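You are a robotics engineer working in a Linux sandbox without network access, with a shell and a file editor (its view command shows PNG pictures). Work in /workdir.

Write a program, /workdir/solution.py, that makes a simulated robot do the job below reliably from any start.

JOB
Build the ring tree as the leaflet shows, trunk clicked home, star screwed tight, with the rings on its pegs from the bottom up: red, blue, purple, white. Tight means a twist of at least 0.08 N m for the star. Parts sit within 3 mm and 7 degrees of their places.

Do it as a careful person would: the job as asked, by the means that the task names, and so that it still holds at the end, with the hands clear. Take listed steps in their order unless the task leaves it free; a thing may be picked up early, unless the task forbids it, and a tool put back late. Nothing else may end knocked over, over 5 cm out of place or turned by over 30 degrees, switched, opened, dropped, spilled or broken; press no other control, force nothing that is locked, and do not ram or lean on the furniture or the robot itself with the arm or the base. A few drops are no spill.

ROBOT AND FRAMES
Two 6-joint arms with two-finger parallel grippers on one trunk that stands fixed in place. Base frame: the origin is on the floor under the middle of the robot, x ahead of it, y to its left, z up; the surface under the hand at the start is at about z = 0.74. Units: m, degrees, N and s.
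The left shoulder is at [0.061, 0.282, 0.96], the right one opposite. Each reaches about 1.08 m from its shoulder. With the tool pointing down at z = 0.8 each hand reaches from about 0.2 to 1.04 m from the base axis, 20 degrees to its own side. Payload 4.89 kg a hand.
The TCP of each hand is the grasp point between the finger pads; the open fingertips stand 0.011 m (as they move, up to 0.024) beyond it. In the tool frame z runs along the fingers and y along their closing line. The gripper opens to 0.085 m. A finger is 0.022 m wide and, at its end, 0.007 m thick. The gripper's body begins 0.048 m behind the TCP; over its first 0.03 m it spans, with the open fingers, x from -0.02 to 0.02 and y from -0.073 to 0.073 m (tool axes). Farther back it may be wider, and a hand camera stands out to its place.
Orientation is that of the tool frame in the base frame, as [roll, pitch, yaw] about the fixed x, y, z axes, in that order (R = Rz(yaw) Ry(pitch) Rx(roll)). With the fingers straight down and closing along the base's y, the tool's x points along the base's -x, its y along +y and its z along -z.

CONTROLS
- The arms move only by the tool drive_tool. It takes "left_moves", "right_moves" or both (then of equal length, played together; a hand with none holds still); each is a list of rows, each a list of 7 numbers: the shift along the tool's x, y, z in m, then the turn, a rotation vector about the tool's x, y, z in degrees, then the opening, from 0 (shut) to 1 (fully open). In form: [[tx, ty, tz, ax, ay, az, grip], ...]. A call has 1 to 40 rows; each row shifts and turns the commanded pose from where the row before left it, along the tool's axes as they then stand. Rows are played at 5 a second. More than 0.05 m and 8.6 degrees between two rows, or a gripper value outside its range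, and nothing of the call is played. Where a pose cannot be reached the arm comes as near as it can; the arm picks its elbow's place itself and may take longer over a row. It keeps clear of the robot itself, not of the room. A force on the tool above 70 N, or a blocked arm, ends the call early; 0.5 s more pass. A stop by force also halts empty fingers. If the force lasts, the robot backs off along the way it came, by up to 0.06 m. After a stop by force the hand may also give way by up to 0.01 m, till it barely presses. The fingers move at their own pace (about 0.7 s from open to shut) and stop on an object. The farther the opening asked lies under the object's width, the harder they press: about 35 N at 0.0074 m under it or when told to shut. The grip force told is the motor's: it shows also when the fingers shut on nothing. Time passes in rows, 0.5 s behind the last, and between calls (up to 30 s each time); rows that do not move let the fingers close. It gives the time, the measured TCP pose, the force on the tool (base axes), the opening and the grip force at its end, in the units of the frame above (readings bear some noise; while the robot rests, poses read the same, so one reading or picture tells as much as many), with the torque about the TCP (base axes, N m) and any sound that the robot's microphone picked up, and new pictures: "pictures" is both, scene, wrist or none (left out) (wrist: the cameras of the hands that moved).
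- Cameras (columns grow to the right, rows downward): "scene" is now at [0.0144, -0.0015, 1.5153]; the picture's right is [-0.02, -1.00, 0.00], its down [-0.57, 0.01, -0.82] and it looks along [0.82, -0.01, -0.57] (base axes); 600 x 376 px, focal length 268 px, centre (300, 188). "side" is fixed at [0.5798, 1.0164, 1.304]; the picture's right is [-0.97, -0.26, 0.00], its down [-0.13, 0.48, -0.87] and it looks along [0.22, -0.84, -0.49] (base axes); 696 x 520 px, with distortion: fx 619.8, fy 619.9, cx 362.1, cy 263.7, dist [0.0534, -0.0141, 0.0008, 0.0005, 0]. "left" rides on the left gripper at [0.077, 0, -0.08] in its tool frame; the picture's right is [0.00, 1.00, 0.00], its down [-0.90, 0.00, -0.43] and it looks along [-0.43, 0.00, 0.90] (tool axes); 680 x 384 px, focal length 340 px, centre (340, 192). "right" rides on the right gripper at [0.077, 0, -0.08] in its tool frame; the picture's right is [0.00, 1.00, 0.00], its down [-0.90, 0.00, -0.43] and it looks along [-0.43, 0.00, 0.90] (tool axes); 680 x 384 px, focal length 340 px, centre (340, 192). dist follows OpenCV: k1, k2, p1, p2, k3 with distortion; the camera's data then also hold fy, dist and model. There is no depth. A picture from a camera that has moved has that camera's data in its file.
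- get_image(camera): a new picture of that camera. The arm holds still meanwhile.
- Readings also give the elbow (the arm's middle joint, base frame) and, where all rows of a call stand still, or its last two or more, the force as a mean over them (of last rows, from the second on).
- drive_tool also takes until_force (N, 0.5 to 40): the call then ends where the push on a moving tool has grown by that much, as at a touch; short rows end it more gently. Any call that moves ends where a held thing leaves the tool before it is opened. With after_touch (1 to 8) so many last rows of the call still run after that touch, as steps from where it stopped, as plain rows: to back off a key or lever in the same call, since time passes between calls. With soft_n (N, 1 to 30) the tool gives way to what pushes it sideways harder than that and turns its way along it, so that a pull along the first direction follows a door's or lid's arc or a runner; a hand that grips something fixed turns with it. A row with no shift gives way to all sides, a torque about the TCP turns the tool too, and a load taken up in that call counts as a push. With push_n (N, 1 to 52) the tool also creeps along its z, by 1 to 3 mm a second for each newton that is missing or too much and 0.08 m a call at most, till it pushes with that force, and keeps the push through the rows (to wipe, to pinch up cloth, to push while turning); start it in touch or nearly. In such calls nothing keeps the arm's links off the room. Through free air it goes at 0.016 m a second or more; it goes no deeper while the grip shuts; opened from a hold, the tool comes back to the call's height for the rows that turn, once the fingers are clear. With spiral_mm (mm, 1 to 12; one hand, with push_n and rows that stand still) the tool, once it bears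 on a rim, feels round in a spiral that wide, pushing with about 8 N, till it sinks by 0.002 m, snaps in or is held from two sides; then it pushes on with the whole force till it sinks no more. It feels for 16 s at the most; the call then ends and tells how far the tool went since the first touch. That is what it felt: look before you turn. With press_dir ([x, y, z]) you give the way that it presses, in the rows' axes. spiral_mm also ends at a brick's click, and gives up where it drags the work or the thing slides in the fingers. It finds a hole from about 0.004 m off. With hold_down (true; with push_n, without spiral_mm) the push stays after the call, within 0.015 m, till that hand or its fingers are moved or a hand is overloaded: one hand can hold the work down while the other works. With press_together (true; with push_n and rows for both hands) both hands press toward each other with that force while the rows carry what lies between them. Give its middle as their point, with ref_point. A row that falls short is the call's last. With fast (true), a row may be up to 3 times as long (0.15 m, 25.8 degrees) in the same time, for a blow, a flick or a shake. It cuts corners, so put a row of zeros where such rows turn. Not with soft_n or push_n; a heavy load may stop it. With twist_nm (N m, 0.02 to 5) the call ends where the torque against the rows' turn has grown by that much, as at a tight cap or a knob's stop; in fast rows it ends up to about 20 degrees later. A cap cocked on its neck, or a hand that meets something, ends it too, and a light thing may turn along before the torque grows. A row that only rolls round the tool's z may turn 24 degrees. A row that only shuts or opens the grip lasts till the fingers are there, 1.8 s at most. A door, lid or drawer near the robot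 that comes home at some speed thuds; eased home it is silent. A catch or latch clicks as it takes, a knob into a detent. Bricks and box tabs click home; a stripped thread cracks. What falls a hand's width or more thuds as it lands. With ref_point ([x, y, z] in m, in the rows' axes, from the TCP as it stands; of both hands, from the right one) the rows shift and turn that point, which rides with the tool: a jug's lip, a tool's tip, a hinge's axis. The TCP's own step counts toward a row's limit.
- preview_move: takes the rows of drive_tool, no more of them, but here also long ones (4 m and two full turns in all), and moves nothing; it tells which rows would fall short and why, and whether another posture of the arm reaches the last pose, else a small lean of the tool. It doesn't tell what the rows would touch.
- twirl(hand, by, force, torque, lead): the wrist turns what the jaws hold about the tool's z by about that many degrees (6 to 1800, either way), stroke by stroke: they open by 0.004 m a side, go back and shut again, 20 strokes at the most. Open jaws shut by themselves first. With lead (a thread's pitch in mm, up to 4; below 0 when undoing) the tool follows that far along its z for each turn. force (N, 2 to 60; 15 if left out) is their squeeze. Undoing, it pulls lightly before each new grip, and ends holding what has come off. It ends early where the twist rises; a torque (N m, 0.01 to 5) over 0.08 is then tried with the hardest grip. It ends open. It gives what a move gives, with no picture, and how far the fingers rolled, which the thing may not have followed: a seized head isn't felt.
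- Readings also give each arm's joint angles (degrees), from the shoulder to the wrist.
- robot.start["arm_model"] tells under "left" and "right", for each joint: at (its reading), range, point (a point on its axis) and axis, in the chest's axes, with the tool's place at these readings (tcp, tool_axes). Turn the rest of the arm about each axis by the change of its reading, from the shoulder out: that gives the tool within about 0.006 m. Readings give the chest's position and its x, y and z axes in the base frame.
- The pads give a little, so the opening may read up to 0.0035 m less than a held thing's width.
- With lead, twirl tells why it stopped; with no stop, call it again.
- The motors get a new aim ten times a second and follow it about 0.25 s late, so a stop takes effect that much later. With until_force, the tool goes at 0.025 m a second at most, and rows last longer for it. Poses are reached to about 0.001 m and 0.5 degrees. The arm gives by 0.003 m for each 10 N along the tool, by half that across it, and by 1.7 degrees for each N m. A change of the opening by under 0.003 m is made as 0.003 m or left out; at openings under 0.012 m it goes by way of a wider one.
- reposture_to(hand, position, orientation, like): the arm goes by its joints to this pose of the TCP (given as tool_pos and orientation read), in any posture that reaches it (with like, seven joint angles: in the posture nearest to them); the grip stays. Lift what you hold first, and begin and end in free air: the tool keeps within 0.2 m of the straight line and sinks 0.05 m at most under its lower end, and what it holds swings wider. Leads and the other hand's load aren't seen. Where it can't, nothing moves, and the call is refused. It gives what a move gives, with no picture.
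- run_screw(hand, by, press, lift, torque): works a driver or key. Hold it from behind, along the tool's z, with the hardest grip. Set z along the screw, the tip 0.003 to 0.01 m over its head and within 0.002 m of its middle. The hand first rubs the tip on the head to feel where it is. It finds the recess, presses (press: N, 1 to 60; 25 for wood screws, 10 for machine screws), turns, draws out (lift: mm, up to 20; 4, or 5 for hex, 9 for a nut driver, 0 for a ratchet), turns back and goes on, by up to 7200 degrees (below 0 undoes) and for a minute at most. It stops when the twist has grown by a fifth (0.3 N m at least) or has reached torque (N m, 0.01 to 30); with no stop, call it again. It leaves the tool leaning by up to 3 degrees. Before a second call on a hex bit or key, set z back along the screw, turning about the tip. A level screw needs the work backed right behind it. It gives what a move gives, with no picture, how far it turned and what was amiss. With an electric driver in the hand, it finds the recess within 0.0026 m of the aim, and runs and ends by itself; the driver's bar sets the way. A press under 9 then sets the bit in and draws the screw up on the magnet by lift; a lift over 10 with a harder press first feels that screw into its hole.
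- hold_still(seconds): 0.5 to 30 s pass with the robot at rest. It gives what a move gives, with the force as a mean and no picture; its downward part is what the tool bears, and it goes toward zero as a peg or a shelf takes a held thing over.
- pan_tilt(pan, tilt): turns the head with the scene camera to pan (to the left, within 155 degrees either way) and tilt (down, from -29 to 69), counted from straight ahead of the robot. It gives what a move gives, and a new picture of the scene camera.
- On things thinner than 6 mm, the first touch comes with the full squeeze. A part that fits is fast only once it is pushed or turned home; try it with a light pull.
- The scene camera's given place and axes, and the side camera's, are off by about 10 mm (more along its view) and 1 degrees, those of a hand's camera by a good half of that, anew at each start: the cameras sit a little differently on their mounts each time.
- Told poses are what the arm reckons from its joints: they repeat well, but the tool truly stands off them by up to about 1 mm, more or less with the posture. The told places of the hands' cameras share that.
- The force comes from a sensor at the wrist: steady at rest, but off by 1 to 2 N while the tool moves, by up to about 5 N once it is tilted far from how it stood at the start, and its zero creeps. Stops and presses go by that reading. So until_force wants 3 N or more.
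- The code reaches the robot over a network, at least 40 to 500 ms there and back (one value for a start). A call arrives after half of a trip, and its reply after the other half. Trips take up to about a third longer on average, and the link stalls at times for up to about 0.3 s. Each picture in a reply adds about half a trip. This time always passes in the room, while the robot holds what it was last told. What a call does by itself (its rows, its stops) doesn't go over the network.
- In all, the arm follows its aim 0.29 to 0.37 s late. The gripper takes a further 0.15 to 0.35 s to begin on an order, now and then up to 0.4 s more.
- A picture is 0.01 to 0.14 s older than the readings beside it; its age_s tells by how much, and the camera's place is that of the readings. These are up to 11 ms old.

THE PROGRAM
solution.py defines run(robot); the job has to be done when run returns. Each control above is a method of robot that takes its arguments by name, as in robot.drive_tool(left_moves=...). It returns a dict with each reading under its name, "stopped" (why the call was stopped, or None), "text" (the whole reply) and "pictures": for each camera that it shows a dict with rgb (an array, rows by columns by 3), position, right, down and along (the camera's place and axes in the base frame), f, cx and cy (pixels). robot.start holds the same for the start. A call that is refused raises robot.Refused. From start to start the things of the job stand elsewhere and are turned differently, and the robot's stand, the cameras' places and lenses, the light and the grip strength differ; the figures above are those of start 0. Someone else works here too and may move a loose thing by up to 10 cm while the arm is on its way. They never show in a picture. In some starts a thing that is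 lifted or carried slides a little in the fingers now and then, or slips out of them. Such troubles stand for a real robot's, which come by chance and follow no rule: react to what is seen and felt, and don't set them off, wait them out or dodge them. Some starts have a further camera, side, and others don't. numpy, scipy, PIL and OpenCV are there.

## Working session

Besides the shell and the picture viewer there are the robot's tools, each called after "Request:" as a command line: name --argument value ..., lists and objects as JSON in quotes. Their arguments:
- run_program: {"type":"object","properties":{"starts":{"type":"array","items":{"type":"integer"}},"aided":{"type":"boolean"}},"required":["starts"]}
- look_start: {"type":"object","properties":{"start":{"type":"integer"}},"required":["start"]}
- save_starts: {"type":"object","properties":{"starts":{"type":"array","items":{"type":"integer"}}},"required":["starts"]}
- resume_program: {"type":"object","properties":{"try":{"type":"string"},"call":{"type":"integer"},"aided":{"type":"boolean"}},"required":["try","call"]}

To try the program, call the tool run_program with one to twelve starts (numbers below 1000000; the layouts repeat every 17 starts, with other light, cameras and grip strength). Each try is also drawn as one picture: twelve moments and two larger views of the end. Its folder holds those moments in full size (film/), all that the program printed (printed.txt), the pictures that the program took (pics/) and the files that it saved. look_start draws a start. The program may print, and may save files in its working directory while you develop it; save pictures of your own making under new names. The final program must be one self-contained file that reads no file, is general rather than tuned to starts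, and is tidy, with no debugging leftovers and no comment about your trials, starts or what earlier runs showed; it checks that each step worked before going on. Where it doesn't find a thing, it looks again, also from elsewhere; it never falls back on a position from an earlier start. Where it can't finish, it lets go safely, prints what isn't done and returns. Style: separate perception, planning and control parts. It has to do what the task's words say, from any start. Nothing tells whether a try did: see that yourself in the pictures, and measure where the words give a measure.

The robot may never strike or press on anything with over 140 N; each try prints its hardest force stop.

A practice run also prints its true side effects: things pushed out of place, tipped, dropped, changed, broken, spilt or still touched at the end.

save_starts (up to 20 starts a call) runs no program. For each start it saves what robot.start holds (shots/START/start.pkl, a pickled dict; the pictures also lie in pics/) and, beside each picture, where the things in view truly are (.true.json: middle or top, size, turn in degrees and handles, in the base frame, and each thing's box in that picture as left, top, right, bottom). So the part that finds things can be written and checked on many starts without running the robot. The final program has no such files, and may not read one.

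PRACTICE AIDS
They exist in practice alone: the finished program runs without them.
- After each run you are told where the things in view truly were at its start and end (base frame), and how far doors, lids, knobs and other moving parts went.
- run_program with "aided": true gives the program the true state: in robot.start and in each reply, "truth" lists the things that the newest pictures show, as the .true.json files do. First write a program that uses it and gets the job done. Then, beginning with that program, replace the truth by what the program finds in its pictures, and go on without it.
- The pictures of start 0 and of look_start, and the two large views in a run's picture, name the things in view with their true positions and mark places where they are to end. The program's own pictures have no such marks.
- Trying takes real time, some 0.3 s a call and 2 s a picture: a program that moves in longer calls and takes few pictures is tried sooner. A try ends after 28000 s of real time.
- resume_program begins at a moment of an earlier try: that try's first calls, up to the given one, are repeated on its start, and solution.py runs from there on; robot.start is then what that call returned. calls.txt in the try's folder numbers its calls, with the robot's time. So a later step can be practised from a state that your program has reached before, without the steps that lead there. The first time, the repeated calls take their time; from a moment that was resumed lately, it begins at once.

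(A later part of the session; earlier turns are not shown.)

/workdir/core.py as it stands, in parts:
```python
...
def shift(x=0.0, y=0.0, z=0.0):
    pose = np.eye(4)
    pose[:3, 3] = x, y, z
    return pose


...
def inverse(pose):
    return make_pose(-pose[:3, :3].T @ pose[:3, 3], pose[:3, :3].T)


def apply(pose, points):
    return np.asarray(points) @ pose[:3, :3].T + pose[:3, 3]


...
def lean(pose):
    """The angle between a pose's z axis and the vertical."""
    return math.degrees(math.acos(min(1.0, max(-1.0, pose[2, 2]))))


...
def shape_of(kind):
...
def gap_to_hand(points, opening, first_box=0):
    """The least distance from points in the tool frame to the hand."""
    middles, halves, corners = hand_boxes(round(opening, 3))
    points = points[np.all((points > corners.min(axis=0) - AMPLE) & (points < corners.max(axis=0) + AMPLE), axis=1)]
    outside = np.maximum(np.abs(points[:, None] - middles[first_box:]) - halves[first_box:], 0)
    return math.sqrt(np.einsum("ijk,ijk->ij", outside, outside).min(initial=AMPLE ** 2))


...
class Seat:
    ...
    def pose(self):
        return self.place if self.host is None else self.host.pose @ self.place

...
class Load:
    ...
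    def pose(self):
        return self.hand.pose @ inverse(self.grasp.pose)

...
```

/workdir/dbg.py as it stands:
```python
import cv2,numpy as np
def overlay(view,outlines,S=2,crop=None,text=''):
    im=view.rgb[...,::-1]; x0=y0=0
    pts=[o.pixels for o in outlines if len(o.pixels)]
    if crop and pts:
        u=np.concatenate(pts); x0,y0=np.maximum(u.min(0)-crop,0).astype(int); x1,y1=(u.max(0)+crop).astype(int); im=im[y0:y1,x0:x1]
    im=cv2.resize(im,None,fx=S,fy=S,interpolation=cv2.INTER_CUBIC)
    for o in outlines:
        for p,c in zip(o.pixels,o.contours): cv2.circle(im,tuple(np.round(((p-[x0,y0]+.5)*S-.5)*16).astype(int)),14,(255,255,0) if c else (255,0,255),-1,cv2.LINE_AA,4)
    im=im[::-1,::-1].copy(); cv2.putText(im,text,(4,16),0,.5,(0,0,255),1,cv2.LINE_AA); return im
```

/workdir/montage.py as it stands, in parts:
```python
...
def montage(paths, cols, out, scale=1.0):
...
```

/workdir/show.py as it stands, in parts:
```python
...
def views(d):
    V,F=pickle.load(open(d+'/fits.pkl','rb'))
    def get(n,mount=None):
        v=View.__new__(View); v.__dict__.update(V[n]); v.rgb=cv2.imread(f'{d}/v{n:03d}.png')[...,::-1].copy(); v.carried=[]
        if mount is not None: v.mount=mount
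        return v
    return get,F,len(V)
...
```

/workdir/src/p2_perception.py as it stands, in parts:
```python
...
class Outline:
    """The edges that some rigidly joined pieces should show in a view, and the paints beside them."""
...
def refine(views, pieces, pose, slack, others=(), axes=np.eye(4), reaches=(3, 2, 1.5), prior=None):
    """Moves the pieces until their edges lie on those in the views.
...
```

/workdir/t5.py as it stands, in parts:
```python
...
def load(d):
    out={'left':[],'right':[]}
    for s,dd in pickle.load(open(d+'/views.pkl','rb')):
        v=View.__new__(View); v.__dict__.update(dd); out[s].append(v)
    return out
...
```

```bash
cd /workdir && cut -c1-200 runs/013_start1/log.txt | grep -v "look . v" | tail -125
```

```text
 170.6    play l 2 {} stop: None off [-0.2  0.1  1.9] z 0.0813 F [-2.7 -0.5  0. ] Tz 0.100 j6 2 w 0.05 
 172.9    follow_tree base v [23] sc 0.76 sn 0.64 n 205 d(mm)=[-0.4  0.1  0. ] r=[ 0. -0.  0.]
 172.9 PICK longest bough [0.92  0.394] left tilt 15 cam low at [-0.059  0.     0.028] cost 1.7 to trunk call 66
 180.5    locate longest bough v [24] sc 0.78 sn 0.63 n 282 d(mm)=[-0.5 -0.2 -0.3] r=[ 0. -0.  0.]
 185.3    play l 11 {'until_force': 6.0} stop: None off [-0.1 -0.2 -0.4] z 0.0271 F [-0.2 -0.6 -0.4] Tz 0.050 j6 -118 w 0.0468 
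 187.1    play l 2 {} stop: None off [-0.1 -0.2 -0.3] z 0.0272 F [-0.3 -0.6  0.4] Tz 0.000 j6 -119 w 0.03 
 193.9    follow_load longest bough v [26] sc 0.74 sn 0.71 n 175 d(mm)=[ 0.3 -0.1 -1.2] r=[0.2 0.1 0.2]
 193.9    follow_tree base v [26] sc 0.90 sn 0.89 n 99 d(mm)=[ 0.   0.  -0.1] r=[-0.  0. -0.]
 196.7    follow_load longest bough v [27] sc 0.76 sn 0.71 n 175 d(mm)=[0. 0. 0.] r=[0. 0. 0.]
 196.7    follow_tree base v [26, 27] sc 0.88 sn 0.86 n 102 d(mm)=[ 0.1 -0.1 -0.1] r=[-0.   0.  -0.1]
 199.3    follow_load longest bough v [28] sc 0.76 sn 0.72 n 175 d(mm)=[0. 0. 0.] r=[0. 0. 0.]
 199.3    follow_tree base v [26, 28] sc 0.88 sn 0.88 n 103 d(mm)=[-0.   0.  -0.1] r=[-0.   0.  -0.1]
 201.8    follow_load longest bough v [29] sc 0.76 sn 0.70 n 175 d(mm)=[0. 0. 0.] r=[0. 0. 0.]
 201.8    follow_tree base v [26, 29] sc 0.88 sn 0.88 n 103 d(mm)=[ 0.  -0.1 -0. ] r=[-0.  0. -0.]
 207.2    play l 18 {'until_force': 6.0} stop: None off [ 0.4 -0.7  0.6] z 0.2627 F [-1.3 -0.6 -0.5] Tz 0.080 j6 -67 w 0.03 
 214.8    play l 22 {'until_force': 6.0} stop: row 19 (left hand): TOUCH off [ 0.1 -0.8  5.4] z 0.1075 F [-1.6 -0.4 -1.2] Tz 0.100 j6 -67 w 0.03 
 216.2    play l 5 {'until_force': 6.0} stop: row 3 (left hand): TOUCH off [ 0.3 -0.7  5.3] z 0.1074 F [-1.5 -0.6 -1. ] Tz 0.070 j6 -67 w 0.03 
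 232.9    play l 5 {'push_n': 10, 'spiral_mm': 4} stop: row 5 (left hand): it sank and bears again, or is held from two sides off [  1.3  -0.5 -11.7] z 0.0957 F [-0.3 -3.6 -0.1] Tz 0.140 j6 -69 w 0.03
 234.9    play l 6 {'until_force': 6.0} stop: None off [ 0.2 -0.1 -0.5] z 0.1016 F [ 0.7 -3.3 -2.8] Tz 0.070 j6 -69 w 0.03 
 236.5    play l 2 {} stop: None off [ 0.   0.9 -0.5] z 0.1016 F [-0.8 -0.9 -1.2] Tz 0.080 j6 -69 w 0.0484 
 238.8    follow_tree base v [30] sc 0.75 sn 0.63 n 185 d(mm)=[ 0.4 -0.8  0.1] r=[ 0. -0. -1.]
 238.8    follow_bough longest bough v [30] sc 0.77 sn 0.65 n 211 d(mm)=[ 0.  -0.3 -0.2] r=[ 0.   0.  -0.3]
 238.8 PICK red ring [0.881 0.031] left tilt 15 cam low at [-0.004  0.     0.028] cost 0.3 to longest bough call 88
 246.0    locate ring v [31] sc 0.82 sn 0.53 n 123 d(mm)=[0.3 0.5 0.1] r=[ 0. -0.  0.]
 250.8    play l 11 {'until_force': 6.0} stop: None off [ 0.5 -0.2 -0.5] z 0.0277 F [-1.1 -0.4  0.9] Tz 0.010 j6 49 w 0.0412 
 252.5    play l 2 {} stop: None off [ 0.5 -0.2 -0.3] z 0.0279 F [-0.8 -0.4  1.4] Tz 0.010 j6 49 w 0.0248 
 261.7    follow_load ring v [33] sc 0.70 sn 0.47 n 115 d(mm)=[0. 0. 0.] r=[0. 0. 0.]
 261.7    follow_tree base v [33] sc 0.72 sn 0.60 n 200 d(mm)=[ 0.3 -0.1  0. ] r=[ 0. -0. -0.]
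 261.7    follow_bough longest bough v [33] sc 0.72 sn 0.54 n 297 d(mm)=[ 0.2  0.3 -0.2] r=[0. 0. 0.]
 264.6    follow_load ring v [34] sc 0.67 sn 0.49 n 115 d(mm)=[0. 0. 0.] r=[0. 0. 0.]
 264.6    follow_tree base v [33, 34] sc 0.74 sn 0.60 n 200 d(mm)=[ 0.2 -0.3 -0.1] r=[ 0. -0. -0.]
 264.6    follow_bough longest bough v [33, 34] sc 0.71 sn 0.55 n 297 d(mm)=[ 0.1  0.1 -0.1] r=[-0.  0.  0.]
 270.2    play l 18 {'until_force': 6.0} stop: None off [ 0.8 -0.2  0.5] z 0.1193 F [-1.2 -0.7  0. ] Tz 0.050 j6 -8 w 0.0248 
 272.0    play l 5 {'until_force': 6.0} stop: None off [ 0.9 -0.3  1.2] z 0.1140 F [-1.6 -0.3  0.2] Tz 0.050 j6 -8 w 0.0248 
 273.6    play l 2 {} stop: None off [ 1.  -0.4  0.2] z 0.1130 F [-1.1 -0.4  0.3] Tz 0.050 j6 -8 w 0.0416 
 275.9    follow_tree base v [35] sc 0.71 sn 0.57 n 205 d(mm)=[-0.1 -0.1 -0.1] r=[ 0.  -0.  -0.3]
 275.9 PICK red ring [ 0.737 -0.13 ] left tilt 0 cam low at [-0.     0.     0.026] cost 0.0 to longest bough call 103
 281.9    locate ring v [36] sc 0.81 sn 0.50 n 128 d(mm)=[0.9 0.2 0.1] r=[ 0. -0. -0.]
 286.6    play l 11 {'until_force': 6.0} stop: None off [-0.3  0.3  0.1] z 0.0268 F [ 0.  -0.1  0.1] Tz 0.020 j6 0 w 0.0416 
 288.4    play l 2 {} stop: None off [-0.2  0.3  0.2] z 0.0269 F [-0.3 -0.1  0.3] Tz 0.030 j6 0 w 0.0232 
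 294.7    follow_load ring v [38] sc 0.89 sn 0.78 n 105 d(mm)=[-0.4  0.  -0.2] r=[-0.1 -2.3 -0. ]
 294.7    follow_tree base v [38] sc 0.65 sn 0.62 n 192 d(mm)=[0.1 0.6 0.1] r=[ 0. -0.  0.]
 294.7    follow_bough longest bough v [38] sc 0.69 sn 0.58 n 216 d(mm)=[ 0. -0. -0.] r=[0. 0. 0.]
 297.6    follow_load ring v [39] sc 0.83 sn 0.71 n 105 d(mm)=[0. 0. 0.] r=[0. 0. 0.]
 297.6    follow_tree base v [38, 39] sc 0.66 sn 0.59 n 192 d(mm)=[0. 0. 0.] r=[ 0.  -0.  -0.1]
 297.6    follow_bough longest bough v [38, 39] sc 0.68 sn 0.54 n 216 d(mm)=[ 0.1 -0.2 -0.1] r=[0. 0. 0.]
 303.0    play l 18 {'until_force': 6.0} stop: None off [ 1.   0.3 -1.5] z 0.1163 F [-0.3 -0.1  0.9] Tz 0.010 j6 6 w 0.0232 
 304.8    play l 5 {'until_force': 6.0} stop: None off [ 0.9  0.  -0.5] z 0.1113 F [-0.4 -0.2  0.4] Tz 0.030 j6 6 w 0.0232 
 306.4    play l 2 {} stop: None off [ 1.  -0.1 -0.4] z 0.1114 F [-0.7 -0.1  0. ] Tz 0.010 j6 6 w 0.0412 
 308.7    follow_tree base v [40] sc 0.57 sn 0.52 n 203 d(mm)=[-0.   0.  -0.1] r=[0.  0.  0.1]
 308.7 PICK bead [0.632 0.106] left tilt 40 cam low at [-0.008  0.     0.031] cost 0.7 to trunk call 118
 313.6    locate bead v [41] sc 0.83 sn 0.60 n 98 d(mm)=[ 1.1 -0.5 -0.2] r=[-0. -0. -0.]
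 318.4    play l 11 {'until_force': 6.0} stop: None off [ 0.6 -0.2 -0.1] z 0.0299 F [-2.9 -1.4 -0.3] Tz 0.220 j6 4 w 0.0504 
 320.2    play l 2 {} stop: None off [ 0.5 -0.2 -0. ] z 0.0300 F [-2.8 -0.9 -0.1] Tz 0.170 j6 4 w 0.032 
 326.9    follow_load bead v [43] sc 0.63 sn 0.55 n 82 d(mm)=[ 0.6 -0.1  0.6] r=[0.1 0.7 0. ]
 326.9    follow_tree base v [43] sc 0.81 sn 0.81 n 81 d(mm)=[ 0.  -0.4 -0. ] r=[ 0.  0. -0.]
 329.8    follow_load bead v [44] sc 0.68 sn 0.46 n 82 d(mm)=[0. 0. 0.] r=[0. 0. 0.]
 329.8    follow_tree base v [43, 44] sc 0.70 sn 0.68 n 178 d(mm)=[0.1 0.  0.1] r=[ 0.  -0.   0.1]
 332.3    follow_load bead v [45] sc 0.68 sn 0.48 n 82 d(mm)=[0. 0. 0.] r=[0. 0. 0.]
 332.3    follow_tree base v [43, 45] sc 0.70 sn 0.68 n 198 d(mm)=[-0. -0.  0.] r=[0. 0. 0.]
 337.8    play l 18 {'until_force': 6.0} stop: row 18 (left hand): TOUCH off [ 0.1 -0.1  3.3] z 0.2678 F [-2.1 -0.6  1.2] Tz 0.060 j6 0 w 0.032 
 339.1    play l 21 {'until_force': 6.0} stop: row 2 (left hand): TOUCH off [ -0.   -0.2 150.5] z 0.2670 F [-2.5 -0.8 -0.6] Tz 0.100 j6 0 w 0.032 
 352.0    play l 5 {'push_n': 10, 'spiral_mm': 4} stop: None off [  0.2   0.2 -79.1] z 0.1879 F [ 1.6 -2.7  1.4] Tz 0.130 j6 0 w 0.032 
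 355.0    play l 13 {'until_force': 6.0} stop: row 6 (left hand): TOUCH off [-0.1 -0.3 24.7] z 0.1412 F [ 2.  -0.7 -1.6] Tz 0.070 j6 0 w 0.032 
 356.5    play l 8 {'until_force': 6.0} stop: row 2 (left hand): TOUCH off [-0.1 -0.3 18.5] z 0.1350 F [ 1.5 -1.4 -1.8] Tz 0.130 j6 0 w 0.032 
 358.7    play l 8 {'until_force': 6.0} stop: row 7 (left hand): TOUCH off [-0.1 -0.2  4.4] z 0.1209 F [ 0.4 -1.5 -0.8] Tz 0.170 j6 0 w 0.032 
 360.3    play l 4 {'until_force': 6.0} stop: None off [-0.1 -0.2  2.7] z 0.1192 F [ 0.9 -2.8  2.3] Tz 0.080 j6 0 w 0.032 
 362.3    play l 2 {} stop: None off [-0.1 -0.2  2.5] z 0.1190 F [-3.3 -0.8  0.3] Tz 0.120 j6 0 w 0.05 
 364.6    follow_tree base v [46] sc 0.67 sn 0.60 n 180 d(mm)=[ 0.2  0.1 -0.1] r=[-0.   0.   0.3]
 364.6 PICK long bough [0.719 0.548] left tilt 40 cam low at [-0.008  0.     0.027] cost 0.8 to trunk call 140
 370.0    locate long bough v [47] sc 0.87 sn 0.85 n 159 d(mm)=[ 0.8 -0.2 -0.7] r=[ 0.   0.  -0.2]
 374.8    play l 11 {'until_force': 6.0} stop: None off [ 0.2 -0.1  0.1] z 0.0271 F [-3.  -1.  -0.2] Tz 0.170 j6 -34 w 0.0468 
 376.6    play l 2 {} stop: None off [ 0.2 -0.1  0.3] z 0.0273 F [-3.5 -1.2 -0.4] Tz 0.180 j6 -34 w 0.03 
 384.1    follow_load long bough v [49] sc 0.59 sn 0.63 n 138 d(mm)=[-0.5 -0.4 -0.3] r=[ 0.  -0.2  0.1]
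 384.1    follow_tree base v [49] sc 0.00 sn 0.00 n 0 d(mm)=[0. 0. 0.] r=[ 0.  0. -0.]
 386.8    follow_load long bough v [50] sc 0.60 sn 0.63 n 138 d(mm)=[0. 0. 0.] r=[0. 0. 0.]
 386.8    follow_tree base v [49, 50] sc 0.00 sn 0.00 n 0 d(mm)=[0. 0. 0.] r=[ 0.  0. -0.]
 392.0    play l 18 {'until_force': 6.0} stop: None off [-0.2 -0.4 -0.1] z 0.2608 F [-2.9  0.6  0.3] Tz -0.130 j6 32 w 0.03 
 399.0    play l 18 {'until_force': 6.0} stop: row 18 (left hand): TOUCH off [-0.2 -0.4  2.5] z 0.1414 F [-2.8  1.   1.1] Tz -0.170 j6 32 w 0.03 
 400.6    play l 2 {} stop: None off [-0.1  0.   0. ] z 0.1414 F [-2.8  0.4  0.6] Tz -0.140 j6 32 w 0.048 
 402.9    follow_tree base v [51] sc 0.64 sn 0.49 n 164 d(mm)=[ 0.1  0.3 -0.1] r=[-0. -0. -0.]
 402.9    follow_bough long bough v [51] sc 0.79 sn 0.75 n 90 d(mm)=[ 0.6 -0.  -0.1] r=[-0.  0.  0.]
 402.9 PICK blue ring [0.716 0.044] left tilt 0 cam low at [-0.     0.     0.026] cost 0.0 to long bough call 155
 407.9    locate ring v [52] sc 0.74 sn 0.46 n 129 d(mm)=[ 0.1 -0.4  0.1] r=[ 0. -0. -0.]
 412.6    play l 11 {'until_force': 6.0} stop: None off [-0.2  0.3 -0.4] z 0.0257 F [-0.3 -0.2  0.3] Tz 0.010 j6 4 w 0.0412 
 414.2    play l 2 {} stop: None off [-0.3  0.3 -0.3] z 0.0258 F [ 0.1 -0.2  0.6] Tz 0.020 j6 4 w 0.0232 
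 419.7    follow_load ring v [54] sc 0.73 sn 0.54 n 104 d(mm)=[-1.2  0.2  4.1] r=[ 0.   0.3 -0. ]
 419.7    follow_tree base v [54] sc 0.68 sn 0.54 n 108 d(mm)=[-0.3 -0.3  0. ] r=[ 0.  -0.   0.2]
 419.7    follow_bough long bough v [54] sc 0.78 sn 0.54 n 149 d(mm)=[-0.2 -0.5 -0. ] r=[ 0.   0.  -0.2]
 422.7    follow_load ring v [55] sc 0.68 sn 0.52 n 104 d(mm)=[0. 0. 0.] r=[0. 0. 0.]
 422.7    follow_tree base v [54, 55] sc 0.68 sn 0.56 n 113 d(mm)=[-0.1  0.2 -0.1] r=[ 0. -0. -0.]
 422.7    follow_bough long bough v [54, 55] sc 0.78 sn 0.53 n 150 d(mm)=[ 0.  -0.1 -0.1] r=[ 0. -0. -0.]
 428.2    play l 18 {'until_force': 6.0} stop: None off [-0.3 -0.3 -0.2] z 0.1507 F [-2.2 -0.9  0.4] Tz 0.010 j6 4 w 0.0228 
 430.0    play l 5 {'until_force': 6.0} stop: None off [-0.3 -0.9  0.7] z 0.1456 F [-4.5 -1.3  1.3] Tz 0.010 j6 4 w 0.0228 
 432.2    play l 2 {} stop: None off [-0.6 -0.8  1. ] z 0.1459 F [-0.4 -0.5  0.3] Tz 0.010 j6 4 w 0.0412 
 434.5    follow_tree base v [56] sc 0.53 sn 0.47 n 139 d(mm)=[-0.1  0.3 -0.1] r=[-0.  -0.   0.1]
 434.5 PICK blue ring [ 0.629 -0.172] left tilt 0 cam low at [-0.     0.     0.026] cost 0.0 to long bough call 170
 439.1    locate ring v [57] sc 0.86 sn 0.45 n 128 d(mm)=[1.1 0.8 0.1] r=[-0. -0. -0.]
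 443.9    play l 11 {'until_force': 6.0} stop: None off [ 0.1 -0.1 -0.4] z 0.0266 F [-0.6 -0.4 -0.4] Tz 0.010 j6 6 w 0.0412 
 445.5    play l 2 {} stop: None off [-0.  -0.1 -0.5] z 0.0265 F [-0.9 -0.6 -0.1] Tz 0.010 j6 6 w 0.0248 
 453.8    follow_load ring v [59] sc 0.75 sn 0.54 n 122 d(mm)=[0. 0. 0.] r=[0. 0. 0.]
 453.8    follow_tree base v [59] sc 0.61 sn 0.51 n 145 d(mm)=[-0.3  0.2 -0.4] r=[-0.   0.  -0.2]
 453.8    follow_bough long bough v [59] sc 0.68 sn 0.58 n 154 d(mm)=[ 0.1 -0.  -0.1] r=[-0.   0.   0.2]
 456.6    follow_load ring v [60] sc 0.81 sn 0.70 n 121 d(mm)=[-1.2  0.1  1. ] r=[-0.1 -1.2 -0. ]
 456.6    follow_tree base v [59, 60] sc 0.53 sn 0.40 n 147 d(mm)=[-0.1 -0.3 -0.4] r=[-0.   0.  -0.2]
 456.6    follow_bough long bough v [59, 60] sc 0.60 sn 0.49 n 146 d(mm)=[-0.5  0.2 -0.9] r=[-0.   0.1 -0.2]
 459.3    follow_load ring v [61] sc 0.81 sn 0.70 n 121 d(mm)=[0. 0. 0.] r=[0. 0. 0.]
 459.3    follow_tree base v [59, 61] sc 0.37 sn 0.25 n 143 d(mm)=[ 0.3 -0.2 -0.1] r=[0.  0.  0.2]
 459.3 TROUBLE the tree isn't where it was
 459.3 Traceback (most recent call last):
  File "solution.py", line 2033, in run
    view = b.carry_out(plan)
  File "solution.py", line 1892, in carry_out
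    self.line_up(plan.seat, plan.turned)
    ~~~~~~~~~~~~^^^^^^^^^^^^^^^^^^^^^^^^
  File "solution.py", line 1845, in line_up
    self.look_at_tree(views[:1] + views[1:][-1:], seat.host)
    ~~~~~~~~~~~~~~~~~^^^^^^^^^^^^^^^^^^^^^^^^^^^^^^^^^^^^^^^
  File "solution.py", line 1780, in look_at_tree
    self.move_tree(fit)
    ~~~~~~~~~~~~~~^^^^^
  File "solution.py", line 1771, in move_tree
    raise Trouble("the tree isn't where it was")
<run_path>.Trouble: the tree isn't where it was
```

```bash
cd /workdir && cat show.py && python3 - <<'EOF'
import pickle
v,f=pickle.load(open('runs/013_start1/fits.pkl','rb'))
for i,x in enumerate(f):
    if i>len(f)-22: print(i,x[0],[a for a,_ in x[1]],round(x[5],2))
EOF
cut -c1-200 runs/013_start1/log.txt | head -75 | tail -58
```

```text
"""show.py RUN first last [scale] : overlays of the logged fits"""
import sys,pickle
from core import *
from dbg import *; from montage import montage
def views(d):
    V,F=pickle.load(open(d+'/fits.pkl','rb'))
    def get(n,mount=None):
        v=View.__new__(View); v.__dict__.update(V[n]); v.rgb=cv2.imread(f'{d}/v{n:03d}.png')[...,::-1].copy(); v.carried=[]
        if mount is not None: v.mount=mount
        return v
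    return get,F,len(V)
if __name__=='__main__':
    get,F,N=views(sys.argv[1]); ids=eval(sys.argv[2]); S=float(sys.argv[3]) if len(sys.argv)>3 else 1; out=[]
    for n in ids:
        if n>=N: continue
        last={}
        for name,vs,pieces,before,pose,score in F:
            if vs[-1][0]==n and name!='follow_host': last[name]=(vs[-1][1],pieces,pose,score)
        v=get(n); o=[]
        for name,(m,pieces,pose,score) in last.items():
            v.mount=m; o.append(Outline(v,[(shape_of(k),p) for k,p in pieces],pose))
        out.append(overlay(v,o,S,text=f'{n} '+' '.join(f'{k[-4:]}={x[3]:.2f}' for k,x in last.items())))
    montage(out,int(sys.argv[4]) if len(sys.argv)>4 else 3,'v/a.png')
53 follow_load [50] 0.6
54 follow_tree [49, 50] 0.0
55 follow_tree [51] 0.64
56 follow_bough [51] 0.79
57 locate [52] 0.74
58 follow_load [54] 0.73
59 follow_tree [54] 0.68
60 follow_bough [54] 0.78
61 follow_load [55] 0.68
62 follow_tree [54, 55] 0.68
63 follow_bough [54, 55] 0.78
64 follow_tree [56] 0.53
65 locate [57] 0.86
66 follow_load [59] 0.75
67 follow_tree [59] 0.61
68 follow_bough [59] 0.68
69 follow_load [60] 0.81
70 follow_tree [59, 60] 0.53
71 follow_bough [59, 60] 0.6
72 follow_load [61] 0.81
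73 follow_tree [59, 61] 0.37
  85.0    locate trunk v [12] sc 0.75 sn 0.84 n 94 d(mm)=[ 1.1 -0.   0. ] r=[-0.  0. -0.]
  89.8    play l 11 {'until_force': 6.0} stop: None off [ 0.2 -0.4  0. ] z 0.0274 F [-1.1  2.3  2.5] Tz -0.210 j6 -42 w 0.032 
  91.4    play l 2 {} stop: None off [ 0.2 -0.4  0.1] z 0.0275 F [-1.   2.3  2.6] Tz -0.190 j6 -42 w 0.014 
  91.4    look l v13 call 32 d(mm)=[ 0.3 -0.4  0. ] r=[-0.  -0.4  0.3] re [-0.5  0.2  0.2] w 0.014
  99.4    look l v14 call 35 d(mm)=[ 0.4 -0.5 -0.5] r=[ 0.3  0.3 -0.1] re [-0.1  0.6  0.6] w 0.014
  99.4    follow_load trunk v [14] sc 0.59 sn 0.72 n 59 d(mm)=[-0.   0.4  0.9] r=[ 0.1 -0.2 -0.1]
  99.4    follow_tree base v [14] sc 0.85 sn 0.85 n 200 d(mm)=[ 0.3 -0.1 -0.2] r=[-0.   0.   0.1]
 102.9    look l v15 call 37 d(mm)=[-0.   0.7  0. ] r=[-0.1  0.1 -0.1] re [-0.3  0.6  0.6] w 0.014
 102.9    follow_load trunk v [15] sc 0.74 sn 0.81 n 59 d(mm)=[0. 0. 0.] r=[0. 0. 0.]
 102.9    follow_tree base v [15] sc 0.89 sn 0.98 n 77 d(mm)=[0.1 0.5 0.2] r=[-0.  0. -0.]
 105.5    look l v16 call 39 d(mm)=[ 0.   0.1 -0.1] r=[-0.1  0.1 -0. ] re [-0.6  0.6  0.4] w 0.014
 105.5    follow_load trunk v [16] sc 0.77 sn 0.75 n 59 d(mm)=[0. 0. 0.] r=[0. 0. 0.]
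 105.5    follow_tree base v [15, 16] sc 0.77 sn 0.83 n 136 d(mm)=[ 0.  -0.1 -0. ] r=[-0.   0.   0.1]
 110.8    play l 18 {'until_force': 6.0} stop: None off [ 0.1 -0.   0.5] z 0.1324 F [-2.9  0.8  1.1] Tz -0.210 j6 32 w 0.014 
 113.4    play l 7 {'until_force': 6.0} stop: row 7 (left hand): TOUCH off [-0.  -0.3  3.5] z 0.1194 F [-2.   1.1  2.3] Tz -0.190 j6 32 w 0.014 
 115.2    play l 3 {'until_force': 6.0} stop: row 3 (left hand): TOUCH off [-0.2 -0.6  3.4] z 0.1193 F [-2.7  1.4  2.5] Tz -0.280 j6 32 w 0.014 
 117.0    play l 2 {} stop: None off [0.9 0.4 0. ] z 0.1193 F [-2.4  0.6  1.3] Tz -0.180 j6 32 w 0.032 
 119.2    look l v17 call 45 d(mm)=[ 0.7  0.3 -0.3] r=[-0.1  0.4 -0.1] re [-0.6  0.5  0.7] w 0.032
 119.2    follow_tree base v [17] sc 0.82 sn 0.79 n 247 d(mm)=[ 0.1 -0.5 -0.2] r=[0.  0.  0.1]
 123.2    look l v18 call 47 d(mm)=[-0.4  0.1  0.4] r=[-0.1 -0.1  0.3] re [-0.4  0.5  0.5] w 0.0
 123.2    follow_tree base v [18] sc 0.76 sn 0.76 n 283 d(mm)=[0.  0.4 0. ] r=[ 0.  0. -0.]
 128.8    play l 13 {'until_force': 4} stop: row 12 (left hand): TOUCH off [-0.5  0.3  5.4] z 0.2776 F [-0.3 -0.4  1.6] Tz 0.010 j6 1 w 0.0 
 131.6    play l 10 {'push_n': 20} stop: None off [ 0.4  0.3 -1.2] z 0.2764 F [-3.3  0.4 21.1] Tz 0.010 j6 1 w 0.0 {'heard': 'snap'}
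 133.3 PICK bead [0.905 0.23 ] left tilt 40 cam low at [-0.008  0.     0.031] cost 0.7 to trunk call 51
 138.6    look l v19 call 53 d(mm)=[ -1.6  -0.4 -11.9] r=[0.1 0.6 0.2] re [-0.4  0.5  0.7] w 0.0496
 138.6    locate bead v [19] sc 0.80 sn 0.72 n 97 d(mm)=[ 0.7 -0.5 -0.7] r=[-0. -0.  0.]
 142.9    play l 10 {'until_force': 6.0} stop: None off [ 0.7 -0.8  0.1] z 0.0303 F [-2.3 -1.1 -1.3] Tz 0.270 j6 -44 w 0.0496 
 144.5    play l 2 {} stop: None off [ 0.7 -0.8  0.2] z 0.0304 F [-2.1 -0.8 -1. ] Tz 0.250 j6 -44 w 0.0316 
 144.5    look l v20 call 56 d(mm)=[ 0.5 -0.9  0.2] r=[-0.3  0.1 -0.3] re [-0.2  0.6  0.7] w 0.0316
 151.6    look l v21 call 59 d(mm)=[-0.8 -1.  -0.4] r=[ 0.3 -0.2  0.2] re [-0.4  0.6  0.5] w 0.0316
 151.6    follow_load bead v [21] sc 0.54 sn 0.40 n 86 d(mm)=[0. 0. 0.] r=[0. 0. 0.]
 151.6    follow_tree base v [21] sc 0.78 sn 0.80 n 80 d(mm)=[-0.1 -0.4 -0.2] r=[ 0. -0. -0.]
 154.2    look l v22 call 61 d(mm)=[-0.5 -0.3 -0.5] r=[-0.2 -0.2  0.2] re [-0.3  0.6  0.6] w 0.0316
 154.2    follow_load bead v [22] sc 0.59 sn 0.43 n 86 d(mm)=[0. 0. 0.] r=[0. 0. 0.]
 154.2    follow_tree base v [21, 22] sc 0.77 sn 0.81 n 115 d(mm)=[ 0.2 -0.  -0.2] r=[ 0.   0.  -0.1]
 159.6    play l 18 {'until_force': 6.0} stop: None off [0.1 0.5 1.3] z 0.2667 F [-3.  -0.6  0.5] Tz 0.070 j6 1 w 0.0316 
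 168.8    play l 24 {'until_force': 6.0} stop: None off [-0.2  0.1  1.7] z 0.0811 F [-2.6 -0.5  0.3] Tz 0.100 j6 2 w 0.0316 
 170.6    play l 2 {} stop: None off [-0.2  0.1  1.9] z 0.0813 F [-2.7 -0.5  0. ] Tz 0.100 j6 2 w 0.05 
 172.9    look l v23 call 66 d(mm)=[-0.2  0.3  1.4] r=[-0.2  0.1 -0.2] re [-0.1  0.5  0.9] w 0.05
 172.9    follow_tree base v [23] sc 0.76 sn 0.64 n 205 d(mm)=[-0.4  0.1  0. ] r=[ 0. -0.  0.]
 172.9 PICK longest bough [0.92  0.394] left tilt 15 cam low at [-0.059  0.     0.028] cost 1.7 to trunk call 66
 180.5    look l v24 call 68 d(mm)=[-0.4  0.1  0.7] r=[0.3 0.2 0.2] re [-0.5  0.3  0.6] w 0.0468
 180.5    locate longest bough v [24] sc 0.78 sn 0.63 n 282 d(mm)=[-0.5 -0.2 -0.3] r=[ 0. -0.  0.]
 185.3    play l 11 {'until_force': 6.0} stop: None off [-0.1 -0.2 -0.4] z 0.0271 F [-0.2 -0.6 -0.4] Tz 0.050 j6 -118 w 0.0468 
 187.1    play l 2 {} stop: None off [-0.1 -0.2 -0.3] z 0.0272 F [-0.3 -0.6  0.4] Tz 0.000 j6 -119 w 0.03 
 187.1    look l v25 call 71 d(mm)=[-0.3  0.2 -0.5] r=[-0.2  0.2 -0.4] re [-0.3 -0.1  0.8] w 0.03
 193.9    look l v26 call 74 d(mm)=[-0.4 -0.5 -1.1] r=[-0.  -0.1  0.2] re [-0.2  0.   0.7] w 0.03
 193.9    follow_load longest bough v [26] sc 0.74 sn 0.71 n 175 d(mm)=[ 0.3 -0.1 -1.2] r=[0.2 0.1 0.2]
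 193.9    follow_tree base v [26] sc 0.90 sn 0.89 n 99 d(mm)=[ 0.   0.  -0.1] r=[-0.  0. -0.]
 196.7    look l v27 call 76 d(mm)=[ 0.9 -0.6 -0.1] r=[ 0.3 -0.3 -0. ] re [-0.4  0.2  0.6] w 0.03
 196.7    follow_load longest bough v [27] sc 0.76 sn 0.71 n 175 d(mm)=[0. 0. 0.] r=[0. 0. 0.]
 196.7    follow_tree base v [26, 27] sc 0.88 sn 0.86 n 102 d(mm)=[ 0.1 -0.1 -0.1] r=[-0.   0.  -0.1]
 199.3    look l v28 call 78 d(mm)=[-0.7  0.3  0.4] r=[-0.3  0.1  0. ] re [-0.2  0.2  0.4] w 0.03
 199.3    follow_load longest bough v [28] sc 0.76 sn 0.72 n 175 d(mm)=[0. 0. 0.] r=[0. 0. 0.]
 199.3    follow_tree base v [26, 28] sc 0.88 sn 0.88 n 103 d(mm)=[-0.   0.  -0.1] r=[-0.   0.  -0.1]
 201.8    look l v29 call 80 d(mm)=[0.3 0.1 0.1] r=[0.3 0.3 0.1] re [-0.3  0.3  0.5] w 0.03
 201.8    follow_load longest bough v [29] sc 0.76 sn 0.70 n 175 d(mm)=[0. 0. 0.] r=[0. 0. 0.]
 201.8    follow_tree base v [26, 29] sc 0.88 sn 0.88 n 103 d(mm)=[ 0.  -0.1 -0. ] r=[-0.  0. -0.]
```

View /workdir/runs/013_start1/film.png

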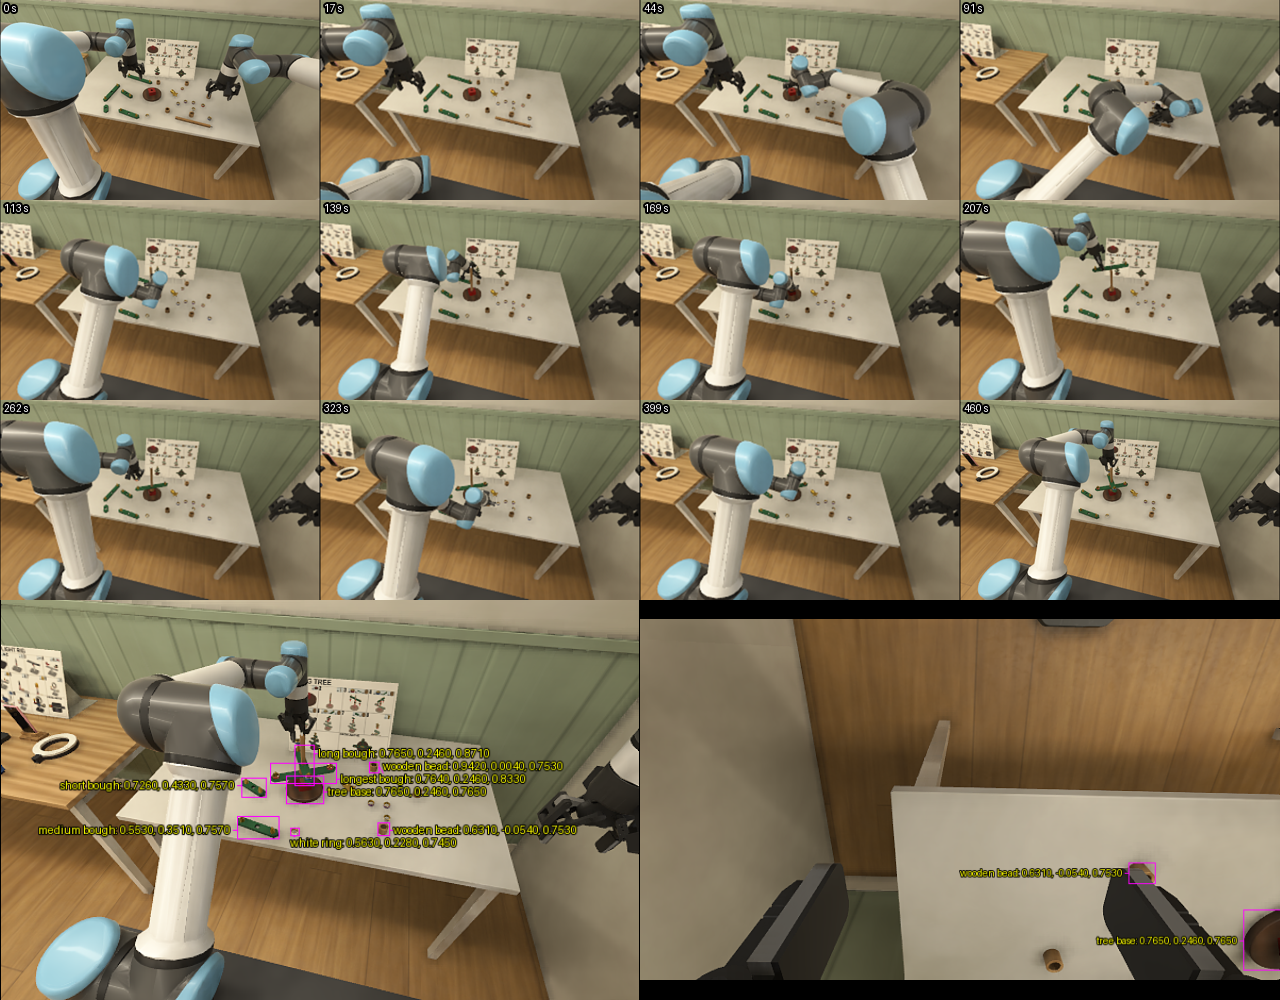

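```bash
cd /workdir && python3 show.py runs/013_start1 "[54,56,59,60,61,45]" 1 2 && grep "look l v\(54\|55\|59\|60\|61\) " runs/013_start1/log.txt
```

```text
 419.7    look l v54 call 163 d(mm)=[-0.7  1.1 -1.3] r=[-0.3  0.1  0.2] re [-0.4  0.5  0.5] w 0.0228
 422.7    look l v55 call 165 d(mm)=[0.1 0.3 0.1] r=[-0.1 -0.4 -0.3] re [-0.4  0.4  0.7] w 0.0228
 453.8    look l v59 call 178 d(mm)=[-1.   0.9 -0.4] r=[-0.1 -0.3 -0.3] re [-0.3  0.5  0.6] w 0.0248
 456.6    look l v60 call 180 d(mm)=[-0.6 -0.6  0.3] r=[-0.1 -0.3  0.2] re [-0.3  0.3  0.6] w 0.0248
 459.3    look l v61 call 182 d(mm)=[ 0.8  0.8 -0.3] r=[-0.   0.3  0.2] re [-0.5  0.4  0.4] w 0.0248
```

View /workdir/v/a.png

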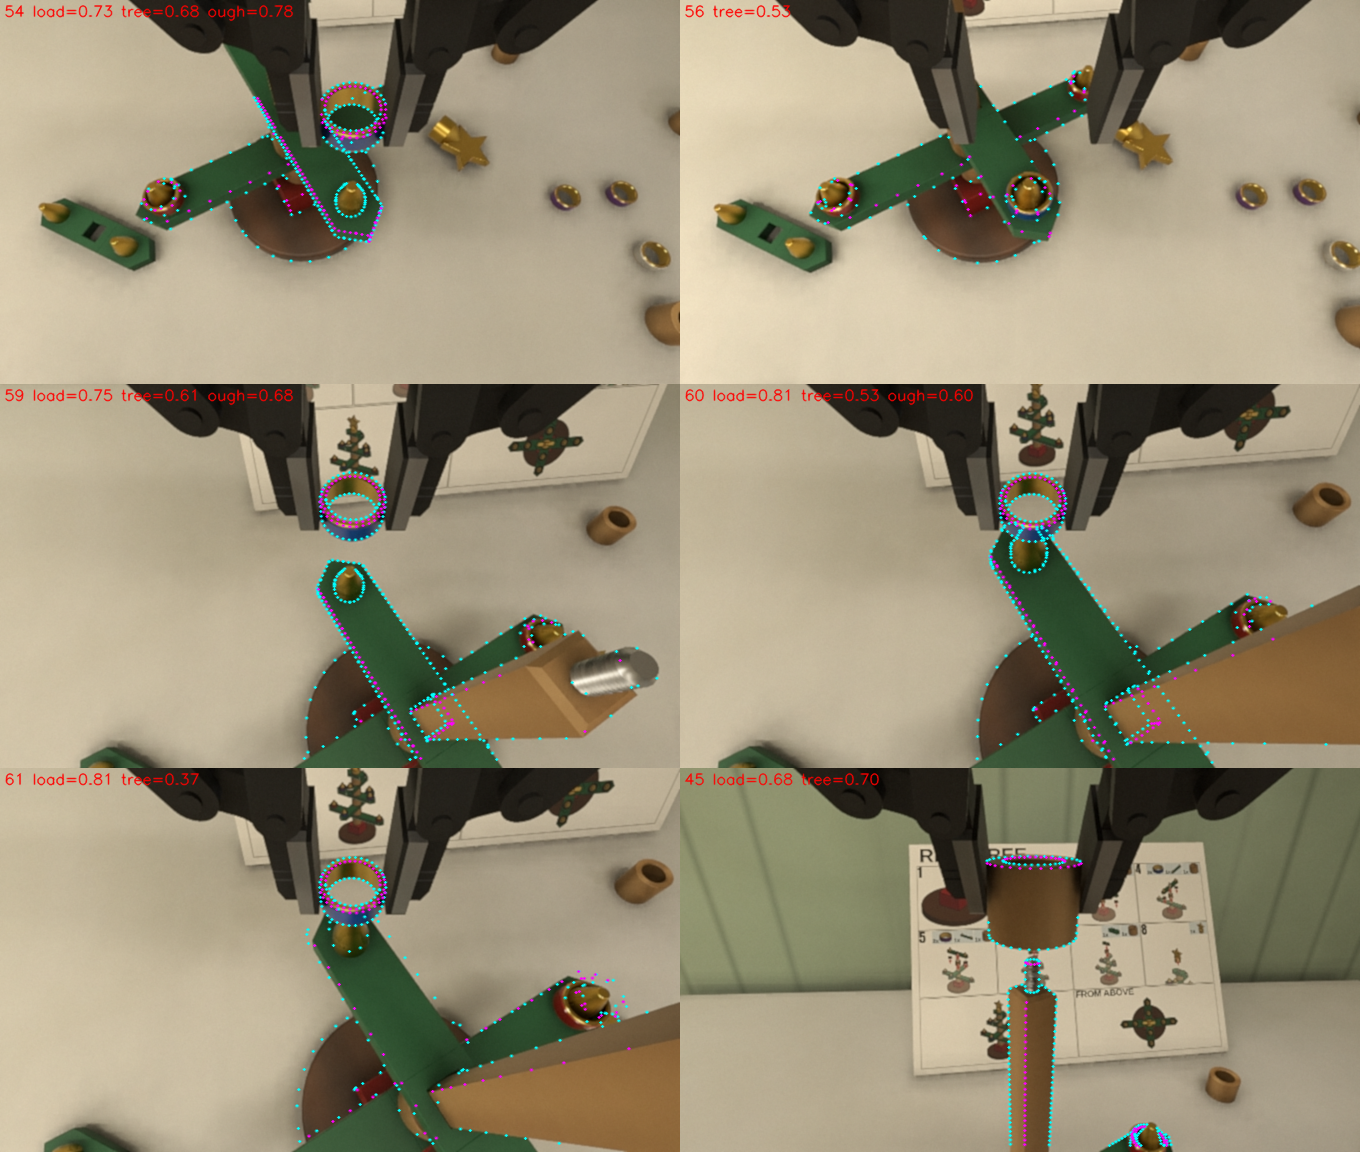

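```bash
cd /workdir && python3 - <<'EOF'
from show import *
np.set_printoptions(precision=4,suppress=True)
get,F,N=views('runs/013_start1')
base=[f for f in F if f[0]=='follow_tree'][-3][4]
for n in (59,60,61):
    v=get(n)
    pts=apply(base,[(0,0,0.252),(0,0,0.24)])
    print(n,apply(inverse(v.tool),pts), lean(v.tool), v.tool[:3,3], gap_to_hand(apply(inverse(v.tool)@base@shift(z=.018),shape_of('trunk').skin),0.0248))
EOF
tail -12 runs/013_start1/calls.txt | cut -c1-400; ls runs/013_start1 | grep -v "^v0\|^s[0-9]"
```

```text
59 [[ 0.067  -0.0394 -0.0276]
 [ 0.067  -0.0394 -0.0156]] 179.93927765449016 [0.8343 0.282  0.9633] 0.03
60 [[ 0.0677 -0.0377 -0.0654]
 [ 0.0677 -0.0377 -0.0534]] 179.9382674038954 [0.8347 0.2808 0.9255] 0.02782476551570702
61 [[ 0.0724 -0.0395 -0.0639]
 [ 0.0721 -0.0395 -0.0519]] 178.14151165416357 [0.8377 0.2819 0.9248] 0.03
171 439.1 s drive_tool
172 439.4 s get_image
173 443.9 s drive_tool
174 445.5 s drive_tool
175 445.7 s get_image
176 448.1 s drive_tool
177 453.8 s drive_tool
178 454.0 s get_image
179 456.6 s drive_tool
180 456.9 s get_image
181 459.3 s drive_tool
182 459.5 s get_image
calls.txt
film
film.png
fits.pkl
log.txt
pics
printed.txt
solution.py
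```

```bash
cd /workdir && python3 - <<'EOF'
from show import *
np.set_printoptions(precision=4,suppress=True)
get,F,N=views('runs/013_start1')
f=[f for f in F if f[0]=='follow_tree'][-3]
pieces=[(shape_of(k),p) for k,p in f[2]]; base=f[4]
out=[]
for n in (59,60,61):
    v=get(n); pose=base
    out.append(overlay(v,[Outline(v,pieces,pose,most=900)],1,text=str(n)))
    for reach in ((14,12,10,8),(8,6,4,3),(3,2,1.5)):
        fit=refine([v],pieces,pose,np.array([1,1,1,1,1,1.]),reaches=reach); pose=fit.pose
    d=inverse(v.camera)@pose@inverse(base)@v.camera
    print(n,round(fit.score,2),round(fit.snug,2),(pose-base)[:3,3]*1000,Rotation.from_matrix(pose[:3,:3]@base[:3,:3].T).as_rotvec(degrees=True),'cam frame',d[:3,3]*1000,Rotation.from_matrix(d[:3,:3]).as_rotvec(degrees=True))
    out.append(overlay(v,[Outline(v,pieces,pose,most=900)],1,text=str(n)+' free'))
montage(out,2,'v/a.png')
EOF
ls runs/013_start1/pics | tail -4; cat runs/013_start1/pics/$(ls runs/013_start1/pics | grep json | tail -1)
```

```text
59 0.63 0.54 [-0.3643 -0.2507 -0.1389] [-0.0469  0.0996  0.0089] cam frame [ 0.1714  0.7192 -1.1245] [ 0.0972 -0.0426 -0.0307]
60 0.6 0.49 [-0.395  -0.2364 -0.9732] [-0.0678  0.0782 -0.1641] cam frame [ 0.2645  0.2039 -0.2225] [ 0.0756 -0.1354  0.1166]
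61 0.57 0.48 [-0.5099 -0.3812  0.0808] [-0.2097  0.2446 -0.1071] cam frame [ 0.8065  1.1393 -0.8432] [ 0.2345 -0.2455  0.0072]
214_left.json
214_left.png
216_left.json
216_left.png
{"position": [0.7637, 0.2857, 1.0072], "right": [0.0502, 0.9988, -0.0009], "down": [0.915, -0.0457, 0.401], "along": [0.4005, -0.0211, -0.916], "f": 339.6, "cx": 340.0, "cy": 192.0, "age_s": 0.139}
```

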